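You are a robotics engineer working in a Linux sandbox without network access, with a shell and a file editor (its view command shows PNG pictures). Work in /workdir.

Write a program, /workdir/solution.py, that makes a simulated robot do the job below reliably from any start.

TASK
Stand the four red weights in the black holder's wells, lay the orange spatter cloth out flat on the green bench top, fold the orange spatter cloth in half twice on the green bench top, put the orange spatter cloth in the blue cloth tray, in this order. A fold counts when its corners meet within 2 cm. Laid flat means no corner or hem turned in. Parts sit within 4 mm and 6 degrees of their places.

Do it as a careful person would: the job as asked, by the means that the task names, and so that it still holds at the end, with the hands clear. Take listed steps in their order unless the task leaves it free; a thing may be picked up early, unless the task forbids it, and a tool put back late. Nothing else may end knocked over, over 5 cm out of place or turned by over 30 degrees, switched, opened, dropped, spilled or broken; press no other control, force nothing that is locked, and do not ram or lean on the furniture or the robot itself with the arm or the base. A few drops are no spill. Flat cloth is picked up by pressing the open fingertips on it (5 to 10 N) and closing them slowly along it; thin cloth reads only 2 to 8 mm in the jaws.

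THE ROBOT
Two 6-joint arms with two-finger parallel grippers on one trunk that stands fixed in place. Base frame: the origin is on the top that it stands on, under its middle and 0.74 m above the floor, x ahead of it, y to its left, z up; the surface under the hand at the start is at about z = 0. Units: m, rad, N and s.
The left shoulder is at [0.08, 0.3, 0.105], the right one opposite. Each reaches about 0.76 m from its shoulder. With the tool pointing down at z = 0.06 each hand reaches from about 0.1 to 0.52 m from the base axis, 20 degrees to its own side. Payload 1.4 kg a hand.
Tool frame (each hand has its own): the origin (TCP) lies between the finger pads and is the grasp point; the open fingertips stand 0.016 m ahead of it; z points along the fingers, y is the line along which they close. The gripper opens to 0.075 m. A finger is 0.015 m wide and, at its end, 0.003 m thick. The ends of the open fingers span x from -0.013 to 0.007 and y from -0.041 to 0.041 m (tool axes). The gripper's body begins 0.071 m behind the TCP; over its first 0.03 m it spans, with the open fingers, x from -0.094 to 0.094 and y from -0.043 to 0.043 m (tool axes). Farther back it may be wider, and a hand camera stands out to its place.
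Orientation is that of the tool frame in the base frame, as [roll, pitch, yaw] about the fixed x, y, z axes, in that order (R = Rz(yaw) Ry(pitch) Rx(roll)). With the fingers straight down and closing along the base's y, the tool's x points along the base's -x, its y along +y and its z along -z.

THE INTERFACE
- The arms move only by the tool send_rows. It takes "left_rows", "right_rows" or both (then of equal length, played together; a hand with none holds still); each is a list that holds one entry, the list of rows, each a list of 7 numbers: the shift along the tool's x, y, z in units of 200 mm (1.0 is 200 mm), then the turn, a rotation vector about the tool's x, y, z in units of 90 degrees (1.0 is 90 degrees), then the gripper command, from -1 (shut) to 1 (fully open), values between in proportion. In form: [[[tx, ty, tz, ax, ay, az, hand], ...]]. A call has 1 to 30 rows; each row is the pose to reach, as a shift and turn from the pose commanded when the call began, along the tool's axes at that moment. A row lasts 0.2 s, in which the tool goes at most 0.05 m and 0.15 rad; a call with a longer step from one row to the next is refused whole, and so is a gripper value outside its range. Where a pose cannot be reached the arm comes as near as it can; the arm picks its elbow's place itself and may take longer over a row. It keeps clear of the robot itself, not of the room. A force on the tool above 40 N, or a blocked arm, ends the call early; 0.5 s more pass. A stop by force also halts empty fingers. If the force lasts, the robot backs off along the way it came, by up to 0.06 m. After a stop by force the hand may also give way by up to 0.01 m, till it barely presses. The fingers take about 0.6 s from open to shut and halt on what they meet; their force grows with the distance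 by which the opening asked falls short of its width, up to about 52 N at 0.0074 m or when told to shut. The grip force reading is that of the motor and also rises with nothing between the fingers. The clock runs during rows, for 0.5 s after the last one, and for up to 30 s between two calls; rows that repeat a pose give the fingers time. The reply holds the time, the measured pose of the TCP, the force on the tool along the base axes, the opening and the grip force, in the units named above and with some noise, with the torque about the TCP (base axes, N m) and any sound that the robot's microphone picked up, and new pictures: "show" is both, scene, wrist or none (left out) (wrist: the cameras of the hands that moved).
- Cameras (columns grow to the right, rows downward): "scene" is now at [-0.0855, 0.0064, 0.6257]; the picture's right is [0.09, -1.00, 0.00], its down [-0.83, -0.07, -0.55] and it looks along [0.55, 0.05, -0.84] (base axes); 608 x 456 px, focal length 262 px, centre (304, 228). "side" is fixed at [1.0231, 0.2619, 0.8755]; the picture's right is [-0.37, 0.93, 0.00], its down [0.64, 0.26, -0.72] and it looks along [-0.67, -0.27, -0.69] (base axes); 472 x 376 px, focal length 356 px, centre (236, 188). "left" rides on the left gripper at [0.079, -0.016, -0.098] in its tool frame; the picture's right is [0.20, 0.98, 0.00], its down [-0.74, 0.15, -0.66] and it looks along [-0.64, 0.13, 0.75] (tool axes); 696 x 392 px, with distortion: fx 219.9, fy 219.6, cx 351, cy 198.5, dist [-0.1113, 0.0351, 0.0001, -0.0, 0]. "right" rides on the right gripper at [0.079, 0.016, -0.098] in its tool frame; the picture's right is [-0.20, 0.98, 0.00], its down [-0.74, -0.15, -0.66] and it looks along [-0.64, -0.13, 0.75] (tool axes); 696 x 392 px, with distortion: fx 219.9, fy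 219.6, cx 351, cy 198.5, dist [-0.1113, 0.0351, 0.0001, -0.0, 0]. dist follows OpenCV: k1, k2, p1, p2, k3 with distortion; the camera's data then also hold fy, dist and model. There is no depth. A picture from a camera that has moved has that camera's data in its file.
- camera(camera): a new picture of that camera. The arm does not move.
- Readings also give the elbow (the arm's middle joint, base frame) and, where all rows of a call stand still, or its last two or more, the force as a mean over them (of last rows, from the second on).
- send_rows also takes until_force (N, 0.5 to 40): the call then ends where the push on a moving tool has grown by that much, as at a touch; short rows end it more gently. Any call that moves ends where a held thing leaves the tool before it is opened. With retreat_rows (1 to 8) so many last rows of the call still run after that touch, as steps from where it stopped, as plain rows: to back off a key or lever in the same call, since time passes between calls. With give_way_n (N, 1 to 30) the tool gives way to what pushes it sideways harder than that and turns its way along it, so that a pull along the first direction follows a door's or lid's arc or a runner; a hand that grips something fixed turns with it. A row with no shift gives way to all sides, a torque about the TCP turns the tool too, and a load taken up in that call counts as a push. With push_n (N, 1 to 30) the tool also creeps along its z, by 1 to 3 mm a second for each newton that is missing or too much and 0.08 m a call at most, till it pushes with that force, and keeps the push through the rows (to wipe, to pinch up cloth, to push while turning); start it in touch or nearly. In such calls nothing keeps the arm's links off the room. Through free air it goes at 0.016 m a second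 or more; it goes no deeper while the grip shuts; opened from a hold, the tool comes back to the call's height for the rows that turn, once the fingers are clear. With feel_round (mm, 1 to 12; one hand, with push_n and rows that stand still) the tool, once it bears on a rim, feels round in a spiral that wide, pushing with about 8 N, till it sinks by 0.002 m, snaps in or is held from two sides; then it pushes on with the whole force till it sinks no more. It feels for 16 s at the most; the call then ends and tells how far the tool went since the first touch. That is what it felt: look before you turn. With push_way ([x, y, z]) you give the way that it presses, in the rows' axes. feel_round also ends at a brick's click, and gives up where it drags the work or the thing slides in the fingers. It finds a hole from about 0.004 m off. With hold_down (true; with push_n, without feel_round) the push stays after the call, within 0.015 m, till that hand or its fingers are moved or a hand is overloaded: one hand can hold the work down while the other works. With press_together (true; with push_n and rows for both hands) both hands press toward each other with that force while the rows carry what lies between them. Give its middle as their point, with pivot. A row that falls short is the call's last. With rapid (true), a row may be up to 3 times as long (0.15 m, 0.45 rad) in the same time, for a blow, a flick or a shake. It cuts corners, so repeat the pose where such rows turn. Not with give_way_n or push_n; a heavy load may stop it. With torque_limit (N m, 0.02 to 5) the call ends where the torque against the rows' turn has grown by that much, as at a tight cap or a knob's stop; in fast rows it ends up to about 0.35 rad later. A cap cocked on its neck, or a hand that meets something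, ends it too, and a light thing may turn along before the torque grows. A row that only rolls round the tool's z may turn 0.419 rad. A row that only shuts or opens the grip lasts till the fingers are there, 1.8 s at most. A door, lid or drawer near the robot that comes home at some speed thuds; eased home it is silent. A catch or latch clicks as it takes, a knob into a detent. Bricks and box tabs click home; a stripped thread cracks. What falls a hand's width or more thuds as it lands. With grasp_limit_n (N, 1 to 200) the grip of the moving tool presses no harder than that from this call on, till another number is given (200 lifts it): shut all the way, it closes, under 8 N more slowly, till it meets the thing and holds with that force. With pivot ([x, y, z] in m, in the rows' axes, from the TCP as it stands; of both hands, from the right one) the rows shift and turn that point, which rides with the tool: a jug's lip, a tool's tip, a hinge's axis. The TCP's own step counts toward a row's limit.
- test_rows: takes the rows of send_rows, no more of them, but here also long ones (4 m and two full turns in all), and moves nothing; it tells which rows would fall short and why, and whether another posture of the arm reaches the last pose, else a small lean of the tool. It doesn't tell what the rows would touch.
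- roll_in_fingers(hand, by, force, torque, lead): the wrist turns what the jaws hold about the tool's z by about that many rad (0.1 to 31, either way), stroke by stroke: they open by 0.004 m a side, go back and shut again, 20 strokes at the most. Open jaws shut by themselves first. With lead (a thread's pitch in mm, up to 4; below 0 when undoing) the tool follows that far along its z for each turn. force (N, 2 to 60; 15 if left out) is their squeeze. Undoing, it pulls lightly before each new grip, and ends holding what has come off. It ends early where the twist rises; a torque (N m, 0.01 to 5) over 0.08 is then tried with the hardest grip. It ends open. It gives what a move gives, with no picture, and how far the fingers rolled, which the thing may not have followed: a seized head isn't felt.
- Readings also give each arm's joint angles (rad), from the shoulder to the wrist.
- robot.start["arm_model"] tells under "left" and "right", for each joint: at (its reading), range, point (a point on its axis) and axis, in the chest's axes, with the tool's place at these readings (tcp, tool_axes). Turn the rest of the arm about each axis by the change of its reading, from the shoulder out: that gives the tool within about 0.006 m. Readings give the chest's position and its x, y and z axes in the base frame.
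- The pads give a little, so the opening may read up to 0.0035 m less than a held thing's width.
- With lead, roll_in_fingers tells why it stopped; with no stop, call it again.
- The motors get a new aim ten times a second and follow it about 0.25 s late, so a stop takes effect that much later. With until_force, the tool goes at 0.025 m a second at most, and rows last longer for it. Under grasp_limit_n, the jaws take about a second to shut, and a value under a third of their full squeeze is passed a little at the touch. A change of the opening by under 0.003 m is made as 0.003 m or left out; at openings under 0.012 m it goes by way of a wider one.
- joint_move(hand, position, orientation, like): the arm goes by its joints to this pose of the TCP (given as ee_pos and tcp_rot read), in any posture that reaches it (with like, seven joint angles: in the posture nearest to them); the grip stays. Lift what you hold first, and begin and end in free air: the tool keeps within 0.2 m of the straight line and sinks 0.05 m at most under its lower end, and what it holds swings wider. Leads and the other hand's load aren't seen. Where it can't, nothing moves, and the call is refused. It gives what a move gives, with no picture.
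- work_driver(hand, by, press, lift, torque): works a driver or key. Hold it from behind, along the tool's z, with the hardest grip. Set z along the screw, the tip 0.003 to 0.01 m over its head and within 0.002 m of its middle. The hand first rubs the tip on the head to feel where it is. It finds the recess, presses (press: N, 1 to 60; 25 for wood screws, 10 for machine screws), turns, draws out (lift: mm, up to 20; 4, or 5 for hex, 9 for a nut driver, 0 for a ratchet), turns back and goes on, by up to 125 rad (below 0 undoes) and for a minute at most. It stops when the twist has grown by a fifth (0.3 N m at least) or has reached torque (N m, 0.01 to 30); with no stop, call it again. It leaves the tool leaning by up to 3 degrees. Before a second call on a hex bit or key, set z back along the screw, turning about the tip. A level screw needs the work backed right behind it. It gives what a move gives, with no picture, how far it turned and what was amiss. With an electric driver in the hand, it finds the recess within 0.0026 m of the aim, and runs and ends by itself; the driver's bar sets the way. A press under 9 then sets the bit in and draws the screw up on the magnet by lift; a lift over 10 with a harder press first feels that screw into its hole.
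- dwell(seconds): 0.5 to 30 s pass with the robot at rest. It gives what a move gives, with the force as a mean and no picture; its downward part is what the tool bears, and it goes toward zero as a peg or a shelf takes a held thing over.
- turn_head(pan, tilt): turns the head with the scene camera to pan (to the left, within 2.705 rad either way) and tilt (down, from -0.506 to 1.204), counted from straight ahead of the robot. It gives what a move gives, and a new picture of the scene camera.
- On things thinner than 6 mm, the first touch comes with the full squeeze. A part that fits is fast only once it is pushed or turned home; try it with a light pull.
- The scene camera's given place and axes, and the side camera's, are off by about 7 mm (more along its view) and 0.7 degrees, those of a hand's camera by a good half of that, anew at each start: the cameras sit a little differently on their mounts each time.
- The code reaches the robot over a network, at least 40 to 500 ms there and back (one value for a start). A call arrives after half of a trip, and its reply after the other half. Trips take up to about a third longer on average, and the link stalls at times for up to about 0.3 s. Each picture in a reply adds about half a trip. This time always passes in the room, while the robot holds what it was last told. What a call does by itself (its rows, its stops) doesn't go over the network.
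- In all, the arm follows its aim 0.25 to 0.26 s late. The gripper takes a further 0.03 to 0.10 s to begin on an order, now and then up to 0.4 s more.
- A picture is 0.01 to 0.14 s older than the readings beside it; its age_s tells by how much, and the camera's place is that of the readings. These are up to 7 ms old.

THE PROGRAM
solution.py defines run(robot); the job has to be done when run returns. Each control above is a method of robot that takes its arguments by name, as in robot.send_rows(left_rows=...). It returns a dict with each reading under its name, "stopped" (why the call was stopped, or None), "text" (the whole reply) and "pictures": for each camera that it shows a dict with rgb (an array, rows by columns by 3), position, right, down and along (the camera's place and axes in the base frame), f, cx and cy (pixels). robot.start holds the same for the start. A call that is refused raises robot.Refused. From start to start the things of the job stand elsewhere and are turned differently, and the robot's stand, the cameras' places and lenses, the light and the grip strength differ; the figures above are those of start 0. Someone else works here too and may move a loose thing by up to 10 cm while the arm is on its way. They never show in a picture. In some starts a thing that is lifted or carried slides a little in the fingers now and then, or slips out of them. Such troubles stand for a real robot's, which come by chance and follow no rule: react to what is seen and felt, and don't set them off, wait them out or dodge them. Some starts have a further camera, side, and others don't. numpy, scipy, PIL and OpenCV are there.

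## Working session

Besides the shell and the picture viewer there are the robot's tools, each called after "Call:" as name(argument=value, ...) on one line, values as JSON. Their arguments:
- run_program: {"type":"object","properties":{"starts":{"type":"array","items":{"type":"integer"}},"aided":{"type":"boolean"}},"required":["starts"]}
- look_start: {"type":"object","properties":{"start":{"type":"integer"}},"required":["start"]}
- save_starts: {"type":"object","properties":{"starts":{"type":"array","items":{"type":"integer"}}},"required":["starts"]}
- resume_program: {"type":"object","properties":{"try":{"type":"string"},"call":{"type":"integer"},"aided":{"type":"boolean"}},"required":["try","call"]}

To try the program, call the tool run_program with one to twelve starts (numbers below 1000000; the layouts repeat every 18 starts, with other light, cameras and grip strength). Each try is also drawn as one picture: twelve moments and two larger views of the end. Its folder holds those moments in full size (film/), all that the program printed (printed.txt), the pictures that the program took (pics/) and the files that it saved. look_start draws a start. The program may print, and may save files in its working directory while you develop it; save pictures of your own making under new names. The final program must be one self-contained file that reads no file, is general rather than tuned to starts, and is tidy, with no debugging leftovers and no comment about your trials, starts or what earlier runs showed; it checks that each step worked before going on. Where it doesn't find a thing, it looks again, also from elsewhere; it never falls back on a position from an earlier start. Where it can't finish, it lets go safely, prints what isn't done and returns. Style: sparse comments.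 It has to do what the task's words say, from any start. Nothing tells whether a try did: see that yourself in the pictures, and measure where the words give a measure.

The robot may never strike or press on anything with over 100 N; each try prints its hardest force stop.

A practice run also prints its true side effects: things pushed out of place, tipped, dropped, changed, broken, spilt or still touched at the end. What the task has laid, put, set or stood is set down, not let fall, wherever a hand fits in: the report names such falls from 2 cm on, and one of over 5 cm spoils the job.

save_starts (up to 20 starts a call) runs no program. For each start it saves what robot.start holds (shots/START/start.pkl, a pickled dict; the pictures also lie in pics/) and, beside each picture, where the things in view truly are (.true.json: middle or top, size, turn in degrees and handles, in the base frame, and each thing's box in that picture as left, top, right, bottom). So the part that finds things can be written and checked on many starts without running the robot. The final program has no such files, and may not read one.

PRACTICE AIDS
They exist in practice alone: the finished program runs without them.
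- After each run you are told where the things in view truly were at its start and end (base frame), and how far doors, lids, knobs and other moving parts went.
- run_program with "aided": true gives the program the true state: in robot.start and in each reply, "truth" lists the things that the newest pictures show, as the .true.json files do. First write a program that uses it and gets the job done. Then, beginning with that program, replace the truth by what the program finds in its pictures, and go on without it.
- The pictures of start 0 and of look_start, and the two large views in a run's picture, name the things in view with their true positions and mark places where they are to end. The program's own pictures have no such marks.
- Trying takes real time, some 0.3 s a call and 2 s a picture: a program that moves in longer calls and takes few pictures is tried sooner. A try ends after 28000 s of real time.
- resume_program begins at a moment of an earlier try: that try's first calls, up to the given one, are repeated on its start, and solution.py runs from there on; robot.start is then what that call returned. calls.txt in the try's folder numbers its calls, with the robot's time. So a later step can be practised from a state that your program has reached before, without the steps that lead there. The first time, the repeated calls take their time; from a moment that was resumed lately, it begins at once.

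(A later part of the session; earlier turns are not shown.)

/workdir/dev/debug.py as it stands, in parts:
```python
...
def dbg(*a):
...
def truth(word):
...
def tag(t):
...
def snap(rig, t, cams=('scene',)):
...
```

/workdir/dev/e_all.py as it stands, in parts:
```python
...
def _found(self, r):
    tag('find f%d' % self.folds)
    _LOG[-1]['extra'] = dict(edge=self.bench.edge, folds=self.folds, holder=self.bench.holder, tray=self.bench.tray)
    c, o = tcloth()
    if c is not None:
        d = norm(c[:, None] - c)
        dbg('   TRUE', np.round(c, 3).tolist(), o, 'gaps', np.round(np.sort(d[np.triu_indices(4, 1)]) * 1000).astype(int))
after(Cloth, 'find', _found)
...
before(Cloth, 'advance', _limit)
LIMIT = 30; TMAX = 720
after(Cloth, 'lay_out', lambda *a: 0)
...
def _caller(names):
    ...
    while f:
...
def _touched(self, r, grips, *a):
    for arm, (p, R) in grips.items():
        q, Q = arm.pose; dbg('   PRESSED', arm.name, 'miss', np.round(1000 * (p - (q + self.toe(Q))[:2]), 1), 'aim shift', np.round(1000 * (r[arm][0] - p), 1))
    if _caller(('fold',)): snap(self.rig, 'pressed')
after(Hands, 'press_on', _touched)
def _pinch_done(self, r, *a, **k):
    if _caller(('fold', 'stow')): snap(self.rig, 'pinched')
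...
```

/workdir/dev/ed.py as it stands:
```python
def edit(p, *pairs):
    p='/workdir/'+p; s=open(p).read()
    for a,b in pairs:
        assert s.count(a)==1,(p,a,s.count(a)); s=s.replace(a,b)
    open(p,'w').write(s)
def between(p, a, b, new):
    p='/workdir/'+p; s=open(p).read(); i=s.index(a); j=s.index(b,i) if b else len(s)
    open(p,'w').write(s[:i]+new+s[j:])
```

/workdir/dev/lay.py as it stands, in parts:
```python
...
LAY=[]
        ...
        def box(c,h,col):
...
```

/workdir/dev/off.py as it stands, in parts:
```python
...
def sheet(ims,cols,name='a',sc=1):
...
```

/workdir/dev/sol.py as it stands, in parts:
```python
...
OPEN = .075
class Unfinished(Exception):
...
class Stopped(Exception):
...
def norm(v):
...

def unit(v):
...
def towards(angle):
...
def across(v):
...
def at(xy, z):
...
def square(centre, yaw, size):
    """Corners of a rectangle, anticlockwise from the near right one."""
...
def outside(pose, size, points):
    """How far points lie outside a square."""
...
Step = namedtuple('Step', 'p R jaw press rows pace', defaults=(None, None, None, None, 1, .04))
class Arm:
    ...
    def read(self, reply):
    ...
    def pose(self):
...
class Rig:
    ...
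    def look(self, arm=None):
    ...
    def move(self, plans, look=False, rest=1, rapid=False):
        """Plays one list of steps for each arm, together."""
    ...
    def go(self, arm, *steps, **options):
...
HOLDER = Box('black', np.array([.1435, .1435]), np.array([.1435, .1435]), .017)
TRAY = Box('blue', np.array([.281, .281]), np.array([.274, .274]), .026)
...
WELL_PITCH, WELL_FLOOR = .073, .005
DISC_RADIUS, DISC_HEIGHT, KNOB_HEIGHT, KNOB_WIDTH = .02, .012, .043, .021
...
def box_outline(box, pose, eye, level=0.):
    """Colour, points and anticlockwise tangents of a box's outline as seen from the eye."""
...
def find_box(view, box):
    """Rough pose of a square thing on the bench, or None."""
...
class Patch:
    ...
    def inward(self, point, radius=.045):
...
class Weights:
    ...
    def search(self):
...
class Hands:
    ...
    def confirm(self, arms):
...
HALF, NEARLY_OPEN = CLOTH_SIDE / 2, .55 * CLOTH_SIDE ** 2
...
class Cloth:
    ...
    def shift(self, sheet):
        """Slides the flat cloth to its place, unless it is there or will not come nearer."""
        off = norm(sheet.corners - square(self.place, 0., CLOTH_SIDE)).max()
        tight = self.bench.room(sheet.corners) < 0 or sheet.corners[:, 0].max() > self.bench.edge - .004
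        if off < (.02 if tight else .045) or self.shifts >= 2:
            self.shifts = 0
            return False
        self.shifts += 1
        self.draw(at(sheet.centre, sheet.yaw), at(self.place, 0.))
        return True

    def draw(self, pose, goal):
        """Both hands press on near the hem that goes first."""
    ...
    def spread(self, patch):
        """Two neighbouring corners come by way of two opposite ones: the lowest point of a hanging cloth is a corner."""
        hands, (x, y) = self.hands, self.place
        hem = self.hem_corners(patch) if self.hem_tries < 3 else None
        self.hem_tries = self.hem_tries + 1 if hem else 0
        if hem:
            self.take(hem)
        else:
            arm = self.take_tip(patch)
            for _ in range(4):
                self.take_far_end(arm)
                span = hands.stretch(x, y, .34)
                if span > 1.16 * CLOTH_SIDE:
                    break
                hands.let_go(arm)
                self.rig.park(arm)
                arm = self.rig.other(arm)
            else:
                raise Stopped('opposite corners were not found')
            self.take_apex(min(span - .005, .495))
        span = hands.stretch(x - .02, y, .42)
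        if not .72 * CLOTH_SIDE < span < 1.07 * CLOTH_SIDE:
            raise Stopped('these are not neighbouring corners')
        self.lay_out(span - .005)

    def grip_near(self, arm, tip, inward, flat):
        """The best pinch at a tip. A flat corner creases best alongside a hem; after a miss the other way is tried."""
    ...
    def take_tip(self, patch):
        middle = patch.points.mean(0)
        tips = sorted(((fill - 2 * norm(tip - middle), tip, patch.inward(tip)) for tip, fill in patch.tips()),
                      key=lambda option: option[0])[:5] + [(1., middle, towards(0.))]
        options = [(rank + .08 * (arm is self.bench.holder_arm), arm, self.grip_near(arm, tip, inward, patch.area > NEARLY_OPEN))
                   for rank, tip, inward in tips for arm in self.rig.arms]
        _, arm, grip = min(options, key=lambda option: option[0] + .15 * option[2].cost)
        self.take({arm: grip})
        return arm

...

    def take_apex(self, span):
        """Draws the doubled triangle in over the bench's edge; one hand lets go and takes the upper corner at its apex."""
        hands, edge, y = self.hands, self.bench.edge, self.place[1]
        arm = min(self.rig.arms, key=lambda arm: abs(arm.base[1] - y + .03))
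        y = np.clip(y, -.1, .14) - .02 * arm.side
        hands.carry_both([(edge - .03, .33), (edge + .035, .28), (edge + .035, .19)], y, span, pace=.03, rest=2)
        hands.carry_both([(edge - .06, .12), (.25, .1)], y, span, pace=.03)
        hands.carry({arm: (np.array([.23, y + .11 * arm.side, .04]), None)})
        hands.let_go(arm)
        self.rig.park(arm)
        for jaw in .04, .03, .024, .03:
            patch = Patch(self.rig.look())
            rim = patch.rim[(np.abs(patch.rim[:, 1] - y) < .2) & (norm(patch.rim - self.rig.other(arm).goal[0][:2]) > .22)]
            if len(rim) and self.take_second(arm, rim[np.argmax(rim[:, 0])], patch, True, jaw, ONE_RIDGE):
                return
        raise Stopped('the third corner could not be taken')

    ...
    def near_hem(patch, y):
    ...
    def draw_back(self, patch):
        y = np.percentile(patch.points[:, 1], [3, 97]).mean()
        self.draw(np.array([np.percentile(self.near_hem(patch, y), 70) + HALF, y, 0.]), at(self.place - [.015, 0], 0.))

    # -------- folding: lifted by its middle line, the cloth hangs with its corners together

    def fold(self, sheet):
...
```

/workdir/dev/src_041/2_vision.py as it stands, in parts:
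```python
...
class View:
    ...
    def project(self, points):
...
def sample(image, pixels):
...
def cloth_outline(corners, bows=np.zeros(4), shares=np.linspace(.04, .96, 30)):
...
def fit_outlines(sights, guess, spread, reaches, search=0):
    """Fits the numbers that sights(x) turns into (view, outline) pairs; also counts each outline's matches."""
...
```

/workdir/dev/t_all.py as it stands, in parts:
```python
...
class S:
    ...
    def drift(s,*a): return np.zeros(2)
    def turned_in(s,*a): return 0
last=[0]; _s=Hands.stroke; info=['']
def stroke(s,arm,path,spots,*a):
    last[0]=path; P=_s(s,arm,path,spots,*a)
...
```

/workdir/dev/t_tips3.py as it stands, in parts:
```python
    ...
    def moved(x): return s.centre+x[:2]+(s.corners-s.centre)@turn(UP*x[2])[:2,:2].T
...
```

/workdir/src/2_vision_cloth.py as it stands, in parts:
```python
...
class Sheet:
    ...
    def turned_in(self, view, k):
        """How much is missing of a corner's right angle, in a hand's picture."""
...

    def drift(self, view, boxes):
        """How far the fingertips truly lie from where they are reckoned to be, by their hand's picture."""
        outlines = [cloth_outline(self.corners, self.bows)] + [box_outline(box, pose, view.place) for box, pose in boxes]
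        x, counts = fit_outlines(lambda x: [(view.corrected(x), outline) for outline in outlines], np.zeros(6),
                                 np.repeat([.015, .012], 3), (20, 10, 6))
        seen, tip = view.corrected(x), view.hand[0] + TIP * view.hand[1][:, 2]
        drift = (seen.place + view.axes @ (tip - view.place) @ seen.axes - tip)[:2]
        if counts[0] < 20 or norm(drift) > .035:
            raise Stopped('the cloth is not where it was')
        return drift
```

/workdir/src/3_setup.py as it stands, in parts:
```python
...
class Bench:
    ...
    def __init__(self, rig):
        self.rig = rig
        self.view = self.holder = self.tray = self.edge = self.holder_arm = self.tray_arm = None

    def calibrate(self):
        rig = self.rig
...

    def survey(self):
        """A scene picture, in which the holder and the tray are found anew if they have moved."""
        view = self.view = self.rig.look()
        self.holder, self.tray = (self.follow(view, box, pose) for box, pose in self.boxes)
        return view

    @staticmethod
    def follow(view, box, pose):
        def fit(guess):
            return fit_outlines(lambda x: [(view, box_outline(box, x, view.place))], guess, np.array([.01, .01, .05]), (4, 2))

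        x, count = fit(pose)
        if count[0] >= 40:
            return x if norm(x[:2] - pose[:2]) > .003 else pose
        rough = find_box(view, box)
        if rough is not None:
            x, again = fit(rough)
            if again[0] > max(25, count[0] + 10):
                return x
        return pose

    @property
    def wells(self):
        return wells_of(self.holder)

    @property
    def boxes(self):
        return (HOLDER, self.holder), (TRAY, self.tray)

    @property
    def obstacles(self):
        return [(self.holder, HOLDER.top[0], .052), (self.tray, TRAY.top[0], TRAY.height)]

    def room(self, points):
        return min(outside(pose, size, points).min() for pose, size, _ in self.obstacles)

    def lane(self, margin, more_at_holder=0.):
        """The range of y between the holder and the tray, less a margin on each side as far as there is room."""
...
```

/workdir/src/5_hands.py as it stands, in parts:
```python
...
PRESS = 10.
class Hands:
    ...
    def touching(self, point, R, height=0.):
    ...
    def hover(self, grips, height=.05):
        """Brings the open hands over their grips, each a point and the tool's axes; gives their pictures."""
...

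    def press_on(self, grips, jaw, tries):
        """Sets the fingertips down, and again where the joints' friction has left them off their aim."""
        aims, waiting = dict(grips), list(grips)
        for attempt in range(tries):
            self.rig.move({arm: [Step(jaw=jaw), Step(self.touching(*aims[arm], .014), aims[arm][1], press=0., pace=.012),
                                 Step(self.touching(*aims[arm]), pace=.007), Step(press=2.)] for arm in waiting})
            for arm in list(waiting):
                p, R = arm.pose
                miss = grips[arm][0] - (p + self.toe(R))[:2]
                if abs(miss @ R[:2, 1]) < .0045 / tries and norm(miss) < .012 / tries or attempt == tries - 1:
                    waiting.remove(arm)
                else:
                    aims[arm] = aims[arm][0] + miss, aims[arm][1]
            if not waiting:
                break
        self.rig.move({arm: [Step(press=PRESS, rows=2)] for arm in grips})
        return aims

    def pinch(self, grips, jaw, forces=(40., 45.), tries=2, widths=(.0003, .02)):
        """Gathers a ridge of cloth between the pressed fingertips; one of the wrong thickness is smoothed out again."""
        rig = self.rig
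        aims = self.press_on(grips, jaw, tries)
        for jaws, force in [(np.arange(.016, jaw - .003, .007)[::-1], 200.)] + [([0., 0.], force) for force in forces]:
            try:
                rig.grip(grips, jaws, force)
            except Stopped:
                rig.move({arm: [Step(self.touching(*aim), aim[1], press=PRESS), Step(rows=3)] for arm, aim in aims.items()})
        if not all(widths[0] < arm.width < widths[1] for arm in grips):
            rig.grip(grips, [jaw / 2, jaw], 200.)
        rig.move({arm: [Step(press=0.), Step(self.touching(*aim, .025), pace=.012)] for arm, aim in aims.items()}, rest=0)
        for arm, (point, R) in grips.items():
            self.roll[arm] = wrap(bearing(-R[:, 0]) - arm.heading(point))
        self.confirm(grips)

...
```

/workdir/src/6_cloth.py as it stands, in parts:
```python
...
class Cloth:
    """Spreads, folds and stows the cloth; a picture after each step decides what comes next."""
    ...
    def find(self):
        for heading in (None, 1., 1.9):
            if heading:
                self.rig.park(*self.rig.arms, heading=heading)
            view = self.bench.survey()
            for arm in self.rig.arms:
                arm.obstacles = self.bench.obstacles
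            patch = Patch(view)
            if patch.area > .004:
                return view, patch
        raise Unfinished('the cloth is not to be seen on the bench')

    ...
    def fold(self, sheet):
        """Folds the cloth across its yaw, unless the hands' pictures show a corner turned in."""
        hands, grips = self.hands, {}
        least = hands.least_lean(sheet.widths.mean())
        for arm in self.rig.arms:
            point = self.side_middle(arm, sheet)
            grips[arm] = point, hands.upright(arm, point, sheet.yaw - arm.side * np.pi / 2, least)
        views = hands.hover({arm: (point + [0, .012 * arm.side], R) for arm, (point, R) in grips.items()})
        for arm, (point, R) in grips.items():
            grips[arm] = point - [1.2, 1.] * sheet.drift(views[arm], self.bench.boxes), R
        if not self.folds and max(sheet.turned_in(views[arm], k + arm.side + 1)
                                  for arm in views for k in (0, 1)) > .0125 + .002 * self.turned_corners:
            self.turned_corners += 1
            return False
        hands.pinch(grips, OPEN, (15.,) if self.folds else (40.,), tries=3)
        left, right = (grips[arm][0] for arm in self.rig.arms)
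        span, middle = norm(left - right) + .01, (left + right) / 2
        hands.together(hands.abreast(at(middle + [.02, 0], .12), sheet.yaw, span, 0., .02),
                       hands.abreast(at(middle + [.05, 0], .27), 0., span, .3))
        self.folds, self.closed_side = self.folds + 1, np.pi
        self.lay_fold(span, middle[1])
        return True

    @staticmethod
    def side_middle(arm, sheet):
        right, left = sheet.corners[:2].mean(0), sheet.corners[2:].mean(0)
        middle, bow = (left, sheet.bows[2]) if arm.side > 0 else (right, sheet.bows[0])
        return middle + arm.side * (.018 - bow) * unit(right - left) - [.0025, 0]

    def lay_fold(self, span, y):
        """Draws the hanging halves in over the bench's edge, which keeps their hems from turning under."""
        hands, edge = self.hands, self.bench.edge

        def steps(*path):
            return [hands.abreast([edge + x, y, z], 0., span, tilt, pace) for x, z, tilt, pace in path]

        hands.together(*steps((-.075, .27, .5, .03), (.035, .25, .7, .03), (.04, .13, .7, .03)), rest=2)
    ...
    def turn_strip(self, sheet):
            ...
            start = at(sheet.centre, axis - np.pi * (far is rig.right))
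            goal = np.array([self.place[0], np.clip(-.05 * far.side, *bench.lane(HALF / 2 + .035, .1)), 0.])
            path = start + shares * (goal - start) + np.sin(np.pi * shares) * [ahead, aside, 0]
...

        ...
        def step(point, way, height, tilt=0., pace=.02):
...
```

```bash
cd /workdir/dev; cp -r ../src src_050; cat > /tmp/p.py <<'E'
from ed import *
edit('src/2_vision_cloth.py',
('''    def drift(self, view, boxes):''','''    def lies_still(self, view):
        shift, counts = fit_outlines(lambda x: [(view, cloth_outline(self.corners + x, self.bows))], np.zeros(2), .005, (4, 2))
        return counts[0] >= 35 and norm(shift) < .005

    def drift(self, view, boxes):'''))
s=open('/workdir/src/2_vision.py').read()
s+='''

def find_toe(view, expected, way):
    """Where the end of a finger meets the cloth that it presses on, or None; the way leads from the cloth into the finger."""
    ahead, aside = np.arange(-.036, .03, .001), np.arange(-.024, .025, .002)
    points = expected + ahead[None, :, None] * way + aside[:, None, None] * across(way)
    pixels = view.project(np.insert(points, 2, .002, -1))
    red, cloth, bench = (sample(image, pixels) for image in (view.rgb[..., 0], view.masks['orange'], view.masks['green']))
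    if (cloth[:, :8] > .9).mean() < .25:
        return None
    level = (np.median(red[cloth > .9]) + np.percentile(red, 15)) / 2
    lines, first = np.arange(len(aside)), np.clip((red < level).argmax(1), 6, len(ahead) - 9)
    before, after = red[lines, first - 1], red[lines, first]
    good = (cloth[lines, first - 6] > .5) & ((cloth + bench)[lines, first + 8] < .5) & (after < level)
    ends = np.where(good, ahead[first] - .001 * np.clip((level - after) / np.maximum(before - after, 1e-3), 0, 1), 1.)
    end = np.convolve(ends, np.ones(3) / 3, 'valid').min()
    return expected + end * way + aside[ends < end + .003].mean() * across(way) if end < .02 else None
'''
open('/workdir/src/2_vision.py','w').write(s)
between('src/5_hands.py','    def press_on(','        for jaws, force in [(np.arange','''    def standing(self, arm, view=None):
        """The point between the pressed fingertips: by the readings, or by the nearer finger in a scene picture."""
        p, R = arm.pose
        point, way = (p + self.toe(R))[:2], unit(R[:2, 1]) * np.sign(R[0, 1])
        if view is None:
            return point
        toe = find_toe(view, point - (arm.jaw / 2 + .003) * way, way)
        return None if toe is None else toe + (arm.jaw / 2 + .004) * way

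    def press_on(self, grips, jaw, misses=None):
        """Presses the fingertips on, and again where they come to rest off their aim; misses() measures that exactly."""
        aims, lifts, slack = dict(grips), {arm: [] for arm in grips}, .0012 if misses else .0035
        for tries_left in range(4 if misses else 1, -1, -1):
            self.rig.move({arm: lift + [Step(jaw=jaw), Step(self.touching(*aims[arm], .014), aims[arm][1], press=0., pace=.012),
                                        Step(self.touching(*aims[arm]), pace=.007), Step(press=PRESS, rows=3)]
                           for arm, lift in lifts.items()})
            off = misses() if misses else {arm: grips[arm][0] - self.standing(arm) for arm in lifts}
            lifts = {arm: [Step(press=0.), Step(self.touching(*aims[arm], .014))] for arm, miss in off.items()
                     if abs(miss @ aims[arm][1][:2, 1]) > slack or norm(miss) > .007}
            if not lifts or not tries_left:
                return aims
            aims.update({arm: (aims[arm][0] + off[arm], aims[arm][1]) for arm in lifts})

    def pinch(self, grips, jaw, forces=(40., 45.), widths=(.0003, .02), misses=None):
        """Gathers a ridge of cloth between the pressed fingertips; one of the wrong thickness is smoothed out again."""
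        rig = self.rig
        aims = self.press_on(grips, jaw, misses)
''')
between('src/6_cloth.py','''        views = hands.hover({arm: (point + [0''','''        span, middle = norm(left''','''        left, right = (grips[arm][0] for arm in self.rig.arms)
        views = hands.hover({arm: (point + [0, .012 * arm.side], R) for arm, (point, R) in grips.items()})
        for arm, (point, R) in grips.items():
            grips[arm] = point - sheet.drift(views[arm], self.bench.boxes), R
        if not self.folds and max(sheet.turned_in(views[arm], k + arm.side + 1)
                                  for arm in views for k in (0, 1)) > .0125 + .002 * self.turned_corners:
            self.turned_corners += 1
            return False
        jaw, force = (OPEN, 15.) if self.folds else (.05, 40.)
        hands.pinch(grips, jaw, (force,), misses=lambda: self.misses(sheet))
''')
edit('src/6_cloth.py',
('''        span, middle = norm(left - right) + .01, (left + right) / 2
''','''        span, middle = norm(left - right), (left + right) / 2
'''),
(''' * unit(right - left) - [.0025, 0]
''',''' * unit(right - left)

    def misses(self, sheet):
        view = self.rig.look()
        if not sheet.lies_still(view):
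            raise Stopped('the cloth is not where it was')
        points = {arm: self.hands.standing(arm, view) for arm in self.rig.arms}
        return {arm: self.side_middle(arm, sheet) - point for arm, point in points.items() if point is not None}
'''))
E
PYTHONPATH=. python3 /tmp/p.py; grep -n "span, middle" -B3 -A8 ../src/6_cloth.py; grep -n "tries" ../src/*.py; cat e_stow.py e_nospread.py; cat resume.py; cat lay.py | head -30
```

```text
294-            return False
295-        jaw, force = (OPEN, 15.) if self.folds else (.05, 40.)
296-        hands.pinch(grips, jaw, (force,), misses=lambda: self.misses(sheet))
297:        span, middle = norm(left - right), (left + right) / 2
298-        hands.together(hands.abreast(at(middle + [.02, 0], .12), sheet.yaw, span, 0., .02),
299-                       hands.abreast(at(middle + [.05, 0], .27), 0., span, .3))
300-        self.folds, self.closed_side = self.folds + 1, np.pi
301:        self.lay_fold(span, middle[1])
302-        return True
303-
304-    @staticmethod
305-    def side_middle(arm, sheet):
306-        right, left = sheet.corners[:2].mean(0), sheet.corners[2:].mean(0)
307-        middle, bow = (left, sheet.bows[2]) if arm.side > 0 else (right, sheet.bows[0])
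308-        return middle + arm.side * (.018 - bow) * unit(right - left)
309-
../src/4_weights.py:28:                    xy = min(loose, key=lambda xy: norm(xy - self.bench.holder[:2]) + .1 * self.tries_at(xy))
../src/4_weights.py:45:    def tries_at(self, xy):
../src/4_weights.py:83:        rig, arm, tries = self.rig, self.arm, self.tries_at(xy)
../src/4_weights.py:100:                self.pull_out(xy, *posture_of(view, xy, WELL_FLOOR), tries)
../src/4_weights.py:103:        if count < 12 or tries % 2:
../src/4_weights.py:107:                return self.move_aside(centre, axis, 0.) if tries % 3 == 2 * (not cramped) else self.stand_up(centre, axis)
../src/4_weights.py:120:    def pull_out(self, xy, centre, axis, tries):
../src/4_weights.py:122:        if (axis[2] < .7) != (tries % 3 == 2):
../src/5_hands.py:83:        for tries_left in range(4 if misses else 1, -1, -1):
../src/5_hands.py:90:            if not lifts or not tries_left:
../src/6_cloth.py:19:        self.hem_tries = self.shifts = self.turned_corners = self.mishaps = 0
../src/6_cloth.py:120:        hem = self.hem_corners(patch) if self.hem_tries < 3 else None
../src/6_cloth.py:121:        self.hem_tries = self.hem_tries + 1 if hem else 0
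../src/6_cloth.py:164:                liking = ahead * (-1 if self.hem_tries == 2 else 1)
FOLDED_RANGE = (.17, .23)
def _stow(self, sheet):
    rig, hands, bench, arm = self.rig, self.hands, self.bench, self.bench.tray_arm
    def step(point, way, height, tilt=0., pace=.02):
        R = hands.upright(arm, point, bearing(way) - arm.side * np.pi / 2)
        for t in np.linspace(tilt, 0, 6):
            Q = turn(at(-across(way), 0) * t) @ R
            if arm.reaches(hands.touching(point, Q, height), Q): break
        dbg('   tilt', t, Q[:, 2], way)
        return Step(hands.touching(point, Q, height), Q, press=0., pace=pace)
    def go(t, *s):
        rig.go(arm, *s); snap(rig, t, ('scene', 'side', 'left')); dbg('   width', arm.width)
    lead = towards(self.closed_side)
    point = sheet.centre + (np.sort((sheet.corners - sheet.centre) @ lead)[2:].mean() - INSET) * lead
    R = step(point, lead, 0.).R
    view = hands.hover({arm: (point, R)}, .06)[arm]
    point = point - sheet.drift(view, bench.boxes)
    hands.pinch({arm: (point, R)}, JAW, (FORCE,), widths=(.003, .03))
    way, tray = towards(self.way_in), bench.tray[:2]
    go('rim', step(point + .02 * lead, lead, .035, TILT / 2, .01), step(tray - .21 * way, way, .055, TILT), step(tray - .09 * way, way, .05, TILT))
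    go('low', step(tray - .03 * way, way, .03, TILT), step(tray + .02 * way, way, .014, TILT, .012))
    go('down', step(tray + .03 * way, way, .006, 0., .006), Step(press=7., rows=2))
    go('open', Step(arm.goal[0] + at(PULL * way, 0), jaw=OUT, rows=10))
    go('off', Step(press=0.), Step(arm.goal[0] + .06 * UP, pace=.015))
    rig.park(arm); self.find(); snap(rig, 'end', ('side',)); raise Unfinished('enough')
Cloth.stow = _stow
INSET, JAW, FORCE, TILT, PULL, OUT = .052, OPEN, 20., .6, .034, OPEN
_ci = Cloth.__init__
def _ci2(self, *a): _ci(self, *a); self.closed_side = 1.3
Cloth.__init__ = _ci2
def _stop(self, *a): raise Unfinished('enough')
Cloth.spread = _stop
_sd = Cloth.set_down
def _sd2(self):
    _sd(self); self.find()
    if self.mishaps >= 2: raise Unfinished('enough')
Cloth.set_down = _sd2
"""usage: resume.py TRY CALL files...   builds solution.py with the state after that call embedded"""
import sys, pickle, base64, zlib, subprocess, numpy as np
d, n = '/workdir/runs/' + sys.argv[1], int(sys.argv[2])
L = pickle.load(open(d + '/log.pkl', 'rb'))
e = [e for e in L['log'] if e['n'] == n][0]
def plain(x):
    if isinstance(x, dict): return {k: plain(v) for k, v in x.items() if k not in ('rgb', 'text')}
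    if isinstance(x, (list, tuple)): return [plain(v) for v in x]
    if isinstance(x, np.ndarray): return x.tolist()
    if isinstance(x, np.generic): return x.item()
    return x
# the aim is updated after the call returns: take the state logged at the beginning of the next call if there is one
nxt = [x for x in L['log'] if x['n'] == n + 1]
arms = e.get('after') or (nxt[0]['arms'] if nxt and nxt[0]['name'] == 'camera' else e['arms'])
assert e['name'] == 'camera' or 'after' in e or (nxt and nxt[0]['name'] == 'camera'), 'resume at a camera call'
st = plain(dict(start=L['start'], arms=arms, scene_error=e['scene_error'], holder=L['holder'], tray=L['tray'], n=n, extra=e.get('extra', {})))
open('/workdir/dev/_state.py', 'w').write('\n_STATE = ' + repr(st) + '''
_START = _STATE['start']
def resumed(robot):
    class R: start = _START
    rig = Rig(R); rig.robot = robot
    for a in rig.arms:
        for k, v in _STATE['arms'][a.name].items():
            setattr(a, k, tuple(np.array(x) for x in v) if k == 'aim' else np.array(v) if isinstance(v, list) else v)
    rig.scene_error = np.array(_STATE['scene_error']); _T['n'] = _STATE['n']
    b = Bench(rig); b.holder, b.tray = np.array(_STATE['holder']), np.array(_STATE['tray'])
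    b.holder_arm, b.tray_arm = sorted(rig.arms, key=lambda arm: norm(arm.base - b.holder[:2]))
    b.view = rig.look(); b.edge = _STATE['extra'].get('edge') or b.far_edge(b.view)
    for a in rig.arms: a.obstacles = b.obstacles
    return rig, b
''')
subprocess.run(['/workdir/dev/build.sh', 'dev/_state.py'] + sys.argv[3:])
import json,glob,numpy as np
LAY=[]
for s in range(18):
    T={}
    for f in glob.glob(f'/workdir/shots/{s}/pics/*.true.json'):
        for t in json.load(open(f))['things']: T[t['name']]=t
    tr=T['cloth tray']; b=[t for n,t in T.items() if 'bench' in n][0]
    LAY.append(dict(tray=np.r_[tr['top'][:2],np.radians(tr['yaw'])],holder=np.r_[np.add(b['top'][:2],[.075,-.36]),0],far=b['top'][0]+.36))
if __name__=='__main__':
    import cv2
    ims=[]
    for s,l in enumerate(LAY):
        im=np.full((260,420,3),255,np.uint8); P=lambda p:(int(240-p[1]*330),int(225-p[0]*330))
        def box(c,h,col):
            R=np.array([[np.cos(c[2]),-np.sin(c[2])],[np.sin(c[2]),np.cos(c[2])]]); K=c[:2]+np.array([[1,1],[1,-1],[-1,-1],[-1,1]])*h@R.T
            cv2.polylines(im,[np.array([P(k) for k in K])],True,col,1); return K
        K=box(l['tray'],.14,(255,0,0)); H=box(l['holder'],.072,(0,0,0)); lo,hi=H[:,1].max(),K[:,1].min()
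        box(np.array([l['far']-.225,(lo+hi)/2,0]),.205,(0,128,255)); cv2.line(im,P([l['far'],.7]),P([l['far'],-.5]),(0,150,0))
        for y in(-.3,0,.3): cv2.circle(im,P([.06*(y!=0),y]),16,(99,99,99))
        cv2.putText(im,'%d lane %.2f..%.2f w%.2f mid %.2f'%(s,lo,hi,hi-lo,(lo+hi)/2),(4,14),0,.5,(0,0,0)); ims.append(im)
    cv2.imwrite('/workdir/view/a.png',np.vstack([np.hstack((ims+[im*0]*2)[k:k+4]) for k in range(0,20,4)]))
```

```bash
cd /workdir/dev; cat > /tmp/p.py <<'E'
from ed import *
edit('src/6_cloth.py',
('''        left, right = (grips[arm][0] for arm in self.rig.arms)
        views = hands.hover''','''        views = hands.hover'''),
('''        span, middle = norm(left - right), (left + right) / 2
''','''        left, right = map(hands.standing, self.rig.arms)
        span, middle = norm(left - right) + .01, (left + right) / 2
'''),
('''        if off < (.02 if tight else .045) or''','''        if off < (.02 if tight or self.mishaps else .08) or'''),
('''        y = np.percentile(patch.points[:, 1], [3, 97]).mean()
        self.draw(np.array([np.percentile(self.near_hem(patch, y), 70) + HALF, y, 0.]), at(self.place - [.015, 0], 0.))
''','''        y = np.percentile(patch.points[:, 1], [3, 97]).mean()
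        hem = self.near_hem(patch, y)
        yaw = np.clip(np.median(hem[:7] - hem[6:]) / .12, -.2, .2)
        self.draw(np.array([np.percentile(hem, 60) + HALF, y, yaw]), at(self.place - [.015, 0], 0.))
'''),
('''        middle = patch.points.mean(0)
        tips = sorted(((fill - 2 * norm(tip - middle), tip, patch.inward(tip)) for tip, fill in patch.tips()),
                      key=lambda option: option[0])[:5] + [(1., middle, towards(0.))]
        options = [(rank + .08 * (arm is self.bench.holder_arm), arm, self.grip_near(arm, tip, inward, patch.area > NEARLY_OPEN))
''','''        """Of a cloth that lies nearly open, the near corners are the least likely to be twisted."""
        middle, flat = patch.points.mean(0), patch.area > NEARLY_OPEN
        tips = sorted(((fill - 2 * norm(tip - middle) + .4 * flat * tip[0], tip, patch.inward(tip)) for tip, fill in patch.tips()),
                      key=lambda option: option[0])[:5] + [(1., middle, towards(0.))]
        options = [(rank + .08 * (arm is self.bench.holder_arm), arm, self.grip_near(arm, tip, inward, flat))
'''),
('''            self.take_apex(min(span - .005, .495))''','''            self.take_apex(arm, min(span - .005, .495))'''),
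('''    def take_apex(self, span):''','''    def take_apex(self, first, span):'''),
('''key=lambda arm: abs(arm.base[1] - y + .03))''','''key=lambda arm: abs(arm.base[1] - y + .03) + .1 * (arm is first))'''),
)
E
PYTHONPATH=. python3 /tmp/p.py; python3 - <<'E'
from lay import LAY
from sol import *
for k,l in enumerate(LAY):
    H=square(l['holder'],0,.1435); T=square(l['tray'],l['tray'][2],.281)
    lo,hi=H[:,1].max(),T[:,1].min()
    print(k,np.round(l['holder'],3),np.round(l['tray'],3),'far %.3f lane %.3f %.3f'%(l['far'],lo,hi),'place y %.3f'%np.clip(0,min(lo+.24,(lo+hi)/2),max(hi-.24,(lo+hi)/2)))
E
grep -n "turn_strip" -A14 ../runs/050_start150/dbg.txt | cut -c1-260 | head -60
```

```text
0 [ 0.31 -0.36  0.  ] [0.287 0.364 1.588] far 0.595 lane -0.288 0.221 place y -0.019
1 [ 0.31 -0.31  0.  ] [0.263 0.353 1.588] far 0.595 lane -0.238 0.210 place y -0.014
2 [ 0.31 -0.31  0.  ] [0.286 0.501 1.658] far 0.595 lane -0.238 0.349 place y 0.002
3 [ 0.26 -0.36  0.  ] [0.323 0.399 1.763] far 0.545 lane -0.288 0.234 place y -0.006
4 [ 0.31 -0.36  0.  ] [0.325 0.366 2.077] far 0.595 lane -0.288 0.175 place y -0.057
5 [ 0.31 -0.41  0.  ] [0.339 0.357 1.222] far 0.595 lane -0.338 0.177 place y -0.063
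6 [ 0.31 -0.11  0.  ] [0.274 0.555 1.833] far 0.595 lane -0.038 0.383 place y 0.172
7 [ 0.31 -0.31  0.  ] [0.32  0.396 1.449] far 0.595 lane -0.238 0.239 place y 0.001
8 [ 0.31 -0.31  0.  ] [0.377 0.435 1.047] far 0.595 lane -0.238 0.243 place y 0.002
9 [ 0.31 -0.31  0.  ] [0.351 0.439 1.571] far 0.595 lane -0.238 0.298 place y 0.002
10 [ 0.31 -0.31  0.  ] [0.293 0.488 1.344] far 0.595 lane -0.238 0.319 place y 0.002
11 [ 0.26 -0.36  0.  ] [0.357 0.269 1.623] far 0.545 lane -0.288 0.121 place y -0.083
12 [ 0.31 -0.31  0.  ] [0.334 0.397 2.007] far 0.595 lane -0.238 0.210 place y -0.014
13 [ 0.31 -0.31  0.  ] [0.295 0.495 1.902] far 0.595 lane -0.238 0.316 place y 0.002
14 [ 0.31 -0.41  0.  ] [0.33  0.337 1.169] far 0.595 lane -0.338 0.153 place y -0.087
15 [ 0.31 -0.31  0.  ] [0.36  0.459 1.326] far 0.595 lane -0.238 0.289 place y 0.002
16 [ 0.31 -0.31  0.  ] [0.318 0.458 1.606] far 0.595 lane -0.238 0.313 place y 0.002
17 [ 0.31 -0.31  0.  ] [0.389 0.381 1.082] far 0.595 lane -0.238 0.191 place y -0.024
257:[155 437] > turn_strip [.] 
258-[155 437] !! Stopped out of reach
259-[155 437] !! Stopped out of reach
260-[155 437] !! Stopped out of reach
261-[155 437] !! Stopped out of reach
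262-[155 437] !! Stopped out of reach
263-[155 437] !! Stopped out of reach
264-[155 437] !! Stopped out of reach
265-[155 437] !! Stopped out of reach
266-[155 437] !! Stopped out of reach
267-[155 437] !! Stopped out of reach
268-[155 437] !! Stopped out of reach
269-[155 437] !! Stopped out of reach
270-[155 437] !! Stopped out of reach
271-[155 437] !! Stopped out of reach
```

```bash
cd /workdir/dev; cat > /tmp/p.py <<'E'
from ed import *
between('src/3_setup.py','    def survey(self):','    @property\n    def wells','''    def survey(self):
        """A scene picture, in which the holder and the tray are found anew if they have moved."""
        view = self.view = self.rig.look()
        holder, tray = (self.follow(view, box, pose) for box, pose in self.boxes)
        self.tray_seen = tray is not None
        self.holder, self.tray = self.holder if holder is None else holder, tray if self.tray_seen else self.tray
        return view

    @staticmethod
    def follow(view, box, pose):
        def fit(guess):
            x, counts = fit_outlines(lambda x: [(view, box_outline(box, x, view.place))], guess, np.array([.01, .01, .05]), (4, 2))
            return x, counts[0]

        x, count = fit(pose)
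        rough = find_box(view, box) if count < 40 else None
        if rough is not None:
            elsewhere, more = fit(rough)
            if more > max(25, count + 10):
                return elsewhere
        if count < 15:
            return None
        return x if count >= 25 and norm(x[:2] - pose[:2]) > .003 else pose

''')
edit('src/3_setup.py',
('''self.holder_arm = self.tray_arm = None
''','''self.holder_arm = self.tray_arm = None
        self.tray_seen = False
'''),
('''        return [(self.holder, HOLDER.top[0], .052), (self.tray, TRAY.top[0], TRAY.height)]
''','''        return [(self.holder, WELL_PITCH + KNOB_WIDTH, .052), (self.tray, TRAY.top[0], TRAY.height)]
'''),
('''        return min(outside(pose, size, points).min() for pose, size, _ in self.obstacles)
''','''        return min(outside(pose, box.top[0], points).min() for box, pose in self.boxes)
'''))
edit('src/6_cloth.py',
('''*bench.lane(HALF / 2 + .035, .1))''','''*bench.lane(HALF / 2 + .035, .07))'''),
('''            if patch.area > .004:
                return view, patch
        raise Unfinished('the cloth is not to be seen on the bench')''','''            if patch.area > .004 and (self.bench.tray_seen or self.folds < 2):
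                return view, patch
        raise Unfinished('the cloth or the tray is not to be seen on the bench')'''))
edit('dev/t_all.py',('''    def turned_in(s,*a): return 0
''','''    def turned_in(s,*a): return 0
Cloth.misses=lambda s,sheet:{}
'''))
E
PYTHONPATH=. python3 /tmp/p.py; grep -n "obstacles" ../src/*.py; ./build.sh; python3 t_all.py 6; grep -n "fit" ../runs/050_start144/dbg.txt | tail -30 | cut -c1-200; grep -h " fit " ../runs/050_start1*/dbg.txt | python3 -c "
import sys,re,collections
T=[];H=[]
for l in sys.stdin:
    m=re.search(r'fit \[([^\]]*)\] \[(\d+)\]',l)
    if not m: continue
    x=[float(v) for v in m.group(1).split()]
    if len(x)==3: (T if x[1]>.2 else H).append(int(m.group(2)))
print(sorted(collections.Counter([t//5*5 for t in T]).items())); print(sorted(collections.Counter([t//5*5 for t in H]).items()))"
```

```text
../src/1_core.py:115:        self.obstacles = []
../src/1_core.py:170:        if any(lens[2] < height + .03 and outside(pose, size, lens[:2]) < .02 for pose, size, height in self.obstacles):
../src/3_setup.py:154:    def obstacles(self):
../src/6_cloth.py:43:                arm.obstacles = self.bench.obstacles
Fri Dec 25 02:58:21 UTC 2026
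6 | back l(-130,110)h-0.0..-0.0 l0.2 r(-155,-110)h-0.0..-0.0 l0.0 | F1 | turn r(100,-0)h-0.5..1.1 l0.7 l(-130,0)h-0.9..0.6 l0.4 | room 0.000 | F2 gap 0.118(4, 4) | line l(0,0)h0.4..-0.9 l0.0 | stow 5s
191:[143 401]   fit [-0.0092 -0.0099  0.0066 -0.0029  0.0041  0.0037] [60]
192:[143 401]   fit [-0.0026  0.0087  0.0128  0.0064  0.0018  0.0033] [60, 1, 0]
211:[158 438]   fit [ 0.3102 -0.3617 -0.0023] [80]
212:[158 438]   fit [0.2875 0.3636 0.0187] [65]
214:[158 438]   fit [ 0.3019 -0.2285  0.5127 -0.2269  0.5032  0.1899  0.2954  0.1908 -0.001   0.002   0.0014 -0.0037] [120]
219:[163 464]   fit [ 0.3103 -0.3617 -0.0014] [80]
220:[163 464]   fit [0.2874 0.3635 0.0179] [66]
222:[163 464]   fit [ 0.1541 -0.0441  0.5743 -0.0458  0.5745  0.162   0.1602  0.1641 -0.0031 -0.0039  0.002   0.0013] [120]
227:[165 472]   fit [-0.0188  0.0008  0.0038 -0.0037  0.0024  0.006 ] [106]
228:[165 472]   fit [-0.0128 -0.0043  0.004  -0.0058  0.0003  0.0045] [98, 0, 9]
230:[165 472]   fit [-0.0021  0.0035  0.0096  0.0063 -0.0026  0.0082] [102]
231:[165 472]   fit [-0.005   0.0056  0.0122  0.0078 -0.0023  0.0082] [101, 0, 26]
246:[182 514]   fit [ 0.3102 -0.3617 -0.0022] [80]
247:[182 514]   fit [0.2875 0.3635 0.0192] [65]
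249:[182 514]   fit [ 0.3117 -0.0414  0.5199 -0.0469  0.5152  0.1665  0.3084  0.1616  0.0007 -0.0013  0.0026 -0.0015] [120]
254:[187 536]   fit [ 0.3102 -0.3617 -0.0018] [80]
255:[187 536]   fit [0.2874 0.3635 0.0182] [65]
257:[187 536]   fit [ 0.2388 -0.0745  0.4376  0.01    0.3515  0.2052  0.1652  0.1144  0.0009  0.0015 -0.0048  0.0005] [120]
262:[191 552]   fit [ 0.3102 -0.3617 -0.0014] [80]
263:[191 552]   fit [0.2875 0.3635 0.0186] [65]
265:[191 552]   fit [ 0.1952 -0.0484  0.4112 -0.0357  0.3946  0.18    0.1882  0.1516  0.0009  0.0015 -0.0056 -0.0001] [120]
270:[192 557]   fit [ 0.033  -0.003  -0.009  -0.0028 -0.0144 -0.0023] [66]
271:[192 557]   fit [ 0.0257  0.0037 -0.01   -0.0011 -0.0129 -0.0018] [67, 0, 35]
279:[200 570]   fit [ 0.3103 -0.3618 -0.0018] [80]
280:[200 570]   fit [0.2872 0.3637 0.0186] [48]
283:[205 588]   fit [ 0.3103 -0.3617 -0.0006] [80]
284:[205 588]   fit [0.2856 0.3634 0.021 ] [2]
286:[205 588]   fit [ 0.1762  0.2796  0.39    0.2723  0.4014  0.4607  0.1952  0.4624 -0.0005 -0.0044  0.0043  0.0074] [120]
288:[206 588]   fit [ 0.3102 -0.3617 -0.0022] [80]
289:[206 588]   fit [0.2856 0.3634 0.021 ] [2]
[(0, 2), (45, 30), (50, 17), (55, 8), (60, 8), (65, 14), (70, 35), (75, 60), (80, 15)]
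[(15, 95), (20, 75), (45, 1), (65, 4), (70, 3), (75, 2), (80, 179)]
```

```bash
cd /workdir/dev; cat > /tmp/p.py <<'E'
from ed import *
between('src/6_cloth.py','''        bench.survey()
        way = towards(self.way_in)''','''        hands.confirm([arm])
        end =''','''        steps, higher = [step(point + .02 * lead, lead, .035, .3, .01)], 0.
        bench.survey()
        for ahead in -.2, -.15, -.115, -.08:
            tray, way = bench.tray, towards(self.way_in)
            rig.go(arm, *steps, step(tray[:2] + ahead * way, way, .088 + higher, .6))
            hands.confirm([arm])
            bench.survey()
            steps, higher = [], min(higher + .04 * (norm(bench.tray[:2] - tray[:2]) > .006), .12)
        path = (-.03, .04, .6), (.03, .014, .6, .012), (.042, .006, 0., .006)
        rig.go(arm, *(step(bench.tray[:2] + ahead * way, way, *rest) for ahead, *rest in path), Step(press=7., rows=2))
''')
E
PYTHONPATH=. python3 /tmp/p.py
python3 - <<'E'
import re
s=open('/workdir/dev/e_all.py').read()
s=s.replace("TMAX = 720","TMAX = 800")
s=s.replace('''    if _caller(('fold',)): snap(self.rig, 'pressed')
''','')
s=s.replace('''def _pinch_done(''','''after(Cloth, 'misses', lambda s, r, sheet: (tag('pressed'), dbg('   MISSES', {a.name: np.round(1000 * m, 1).tolist() for a, m in r.items()})))
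def _surveyed(self, r):
    if _caller(('stow',)):
        tag('stow'); t = truth('tray'); dbg('   TRAY', self.tray, self.tray_seen, t and t[0].get('top'), 'width', self.tray_arm.width)
        if STOWSNAP: snap(self.rig, 'stow', ('side', 'left'))
after(Bench, 'survey', _surveyed); STOWSNAP = False
def _pinch_done(''')
s=s.replace("""        dbg('   TRUE', np.round""","""        t = truth('tray'); dbg('   TRAYAT', self.bench.tray, t and t[0].get('top'))
        dbg('   TRUE', np.round""")
open('/workdir/dev/e_all.py','w').write(s)
E
cat > e_side.py <<'E'
STOWSNAP = True
_ci = Cloth.__init__
def _ci2(self, *a): _ci(self, *a); self.closed_side = 1.57
Cloth.__init__ = _ci2
E
./build.sh; python3 t_all.py 0 3 6 11 | cut -c1-330; python3 resume.py 050_start144 191 dev/trace.py dev/e_all.py dev/e_nospread.py dev/e_side.py
```

```text
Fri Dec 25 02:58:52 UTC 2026
0 | back l(-155,110)h-0.0..-0.0 l0.0 r(-155,-110)h-0.0..-0.0 l0.0 | F1 | turn l(120,0)h0.2..-1.4 l0.5 r(-130,-0)h1.4..-0.1 l0.4 | room 0.027 | F2 gap 0.118(4, 4) | line l(0,0)h-0.0..-1.6 l0.3 | stow 3s
3 | back l(-155,110)h-0.0..-0.0 l0.0 r(-155,-110)h-0.0..-0.0 l0.0 | F1 | turn l(120,0)h0.2..-1.4 l0.3 r(-130,-0)h2.1..0.5 l0.4 | room 0.043 | F2 gap 0.118(4, 4) | line l(0,0)h-0.0..-1.4 l0.1 | stow 3s
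6 | back l(-130,110)h-0.0..-0.0 l0.2 r(-155,-110)h-0.0..-0.0 l0.0 | F1 | turn r(100,-0)h-0.5..1.1 l0.7 l(-130,0)h-0.9..0.6 l0.4 | room 0.000 | F2 gap 0.118(4, 4) | line l(0,0)h0.4..-0.9 l0.0 | stow 4s
11 | back l(-155,160)h-0.0..-0.0 l0.0 r(-155,-60)h-0.0..-0.0 l0.0 | F1 | turn l(120,0)h0.1..-1.5 l0.3 r(-130,-0)h0.9..-0.7 l0.4 | room -0.015 | F2 gap 0.118(4, 4) | line l(0,0)h-0.1..-1.6 l0.1 | stow 3s
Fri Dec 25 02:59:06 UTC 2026
```

Call:
resume_program(try="050_start144", call=191, aided=true)

```text
start 144: the program ran to its end; ended at 597 s after 31 calls; force stops 0; side effects: none; picture: runs/051_start144/film.png
truly, at the start (base frame, m): red cloth weight middle [0.548, -0.45, 0.023], turned 55.0 degrees; red cloth weight middle [0.45, -0.443, 0.023], turned -7.0 degrees; red cloth weight middle [0.445, -0.352, 0.023], turned 62.0 degrees; red cloth weight middle [0.568, -0.256, 0.023], turned -40.0 degrees; orange spatter cloth middle [0.322, -0.056, 0.022], its own corners [[0.328, -0.189, 0.001], [0.403, -0.066, 0.002], [0.209, 0.06, 0.001], [0.334, -0.161, 0.05]], 19% lying open; green bench top top [0.235, 0.0, 0.0], turned 90.0 degrees; cloth tray top [0.287, 0.364, 0.004], turned 91.0 degrees; blue cloth tray middle [0.287, 0.364, 0.015], turned 91.0 degrees
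truly, at the end (base frame, m): red cloth weight middle [0.347, -0.397, 0.028], turned 54.0 degrees; red cloth weight middle [0.273, -0.396, 0.028], turned -11.0 degrees; red cloth weight middle [0.273, -0.323, 0.028], turned 61.0 degrees; red cloth weight middle [0.346, -0.324, 0.028], turned -49.0 degrees; orange spatter cloth middle [0.285, 0.394, 0.009], its own corners [[0.391, 0.298, 0.011], [0.386, 0.31, 0.011], [0.38, 0.292, 0.006], [0.384, 0.298, 0.008]], 25% lying open; green bench top top [0.235, 0.0, 0.0], turned 90.0 degrees; cloth tray top [0.287, 0.364, 0.004], turned 91.0 degrees; blue cloth tray middle [0.287, 0.364, 0.015], turned 91.0 degrees
Done.
```

```bash
cd /workdir/dev; grep -v " fit " ../runs/051_start144/dbg.txt | cut -c1-230; HALF=.22 COLS=6 S=280 python3 t_zoom.py 051_start144:0:999:stow,pinched,find:side,scene
```

```text
[192 0]    true resumed [[0.409, -0.035, 0.004], [0.404, -0.028, 0.006], [0.403, -0.027, 0.001], [0.403, -0.03, 0.003]]
[193 0]    TRAYAT [0.2873 0.3634 0.0192] [0.287, 0.364, 0.004]
[193 0]    TRUE [[0.409, -0.035, 0.004], [0.404, -0.028, 0.006], [0.403, -0.027, 0.001], [0.403, -0.03, 0.003]] 0.26 gaps [ 4  4  5  8  9 10]
[193 0]    SHEET c [0.2974 0.062 ] yaw 0.08 d [0.2165 0.2082] w [0.2163 0.2002] flaw 0.0058 area 0.262
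[193 0] > line_up [.] 
[193 0] < line_up False
[193 0] > stow [.] 
[194 558]    DRIFT [-0.0067 -0.0033] cloth only [-0.0072 -0.004 ] hand [0.2919 0.1141 0.0762]
[194 558]    PINCH left [0.3001 0.1172] head 0.08 z [ 0.  0. -1.] [0.187 0.179 0.177 0.18 ]
[195 561]    PRESSED left miss [2.3 0.7] aim shift [0. 0.]
[198 568]    held [('left', 0.0094)]
[199 568]    true pinched [[0.406, -0.013, 0.006], [0.395, -0.001, 0.007], [0.401, -0.007, 0.001], [0.4, -0.009, 0.004]] 0.21
[200 568]    TRAY [0.2873 0.3634 0.0192] True [0.287, 0.364, 0.004] width 0.0094
[202 568]    true stow [[0.406, -0.013, 0.006], [0.395, -0.001, 0.007], [0.401, -0.007, 0.001], [0.4, -0.009, 0.004]] 0.21
[203 573]    held [('left', 0.0097)]
[204 573]    TRAY [0.2873 0.3634 0.0192] True [0.287, 0.364, 0.004] width 0.0097
[206 573]    true stow [[0.4, 0.072, 0.005], [0.389, 0.082, 0.006], [0.394, 0.077, 0.001], [0.394, 0.074, 0.003]] 0.16
[207 576]    held [('left', 0.0097)]
[208 576]    TRAY [0.2873 0.3634 0.0192] True [0.287, 0.364, 0.004] width 0.0097
[210 576]    true stow [[0.394, 0.113, 0.005], [0.383, 0.124, 0.007], [0.388, 0.119, 0.001], [0.388, 0.116, 0.003]] 0.16
[211 579]    held [('left', 0.0097)]
[212 579]    TRAY [0.2873 0.3634 0.0192] True [0.287, 0.364, 0.004] width 0.0097
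[214 579]    true stow [[0.39, 0.145, 0.005], [0.38, 0.156, 0.007], [0.385, 0.151, 0.001], [0.385, 0.148, 0.003]] 0.16
[215 582]    held [('left', 0.0097)]
[216 582]    TRAY [0.2873 0.3634 0.0192] True [0.287, 0.364, 0.004] width 0.0097
[218 582]    true stow [[0.389, 0.167, 0.005], [0.381, 0.179, 0.006], [0.384, 0.174, 0.001], [0.384, 0.171, 0.003]] 0.17
[219 588]    held [('left', 0.0097)]
[222 597]    TRAYAT [0.2873 0.3634 0.0192] [0.287, 0.364, 0.004]
[222 597]    TRUE [[0.391, 0.298, 0.011], [0.386, 0.31, 0.011], [0.38, 0.292, 0.006], [0.384, 0.298, 0.008]] 0.25 gaps [ 7  8 13 13 13 20]
[222 597]    SHEET c [0.2858 0.3982] yaw 0.01 d [0.2191 0.1994] w [0.2171 0.204 ] flaw 0.0117 area 0.237
[222 597] real 194
```

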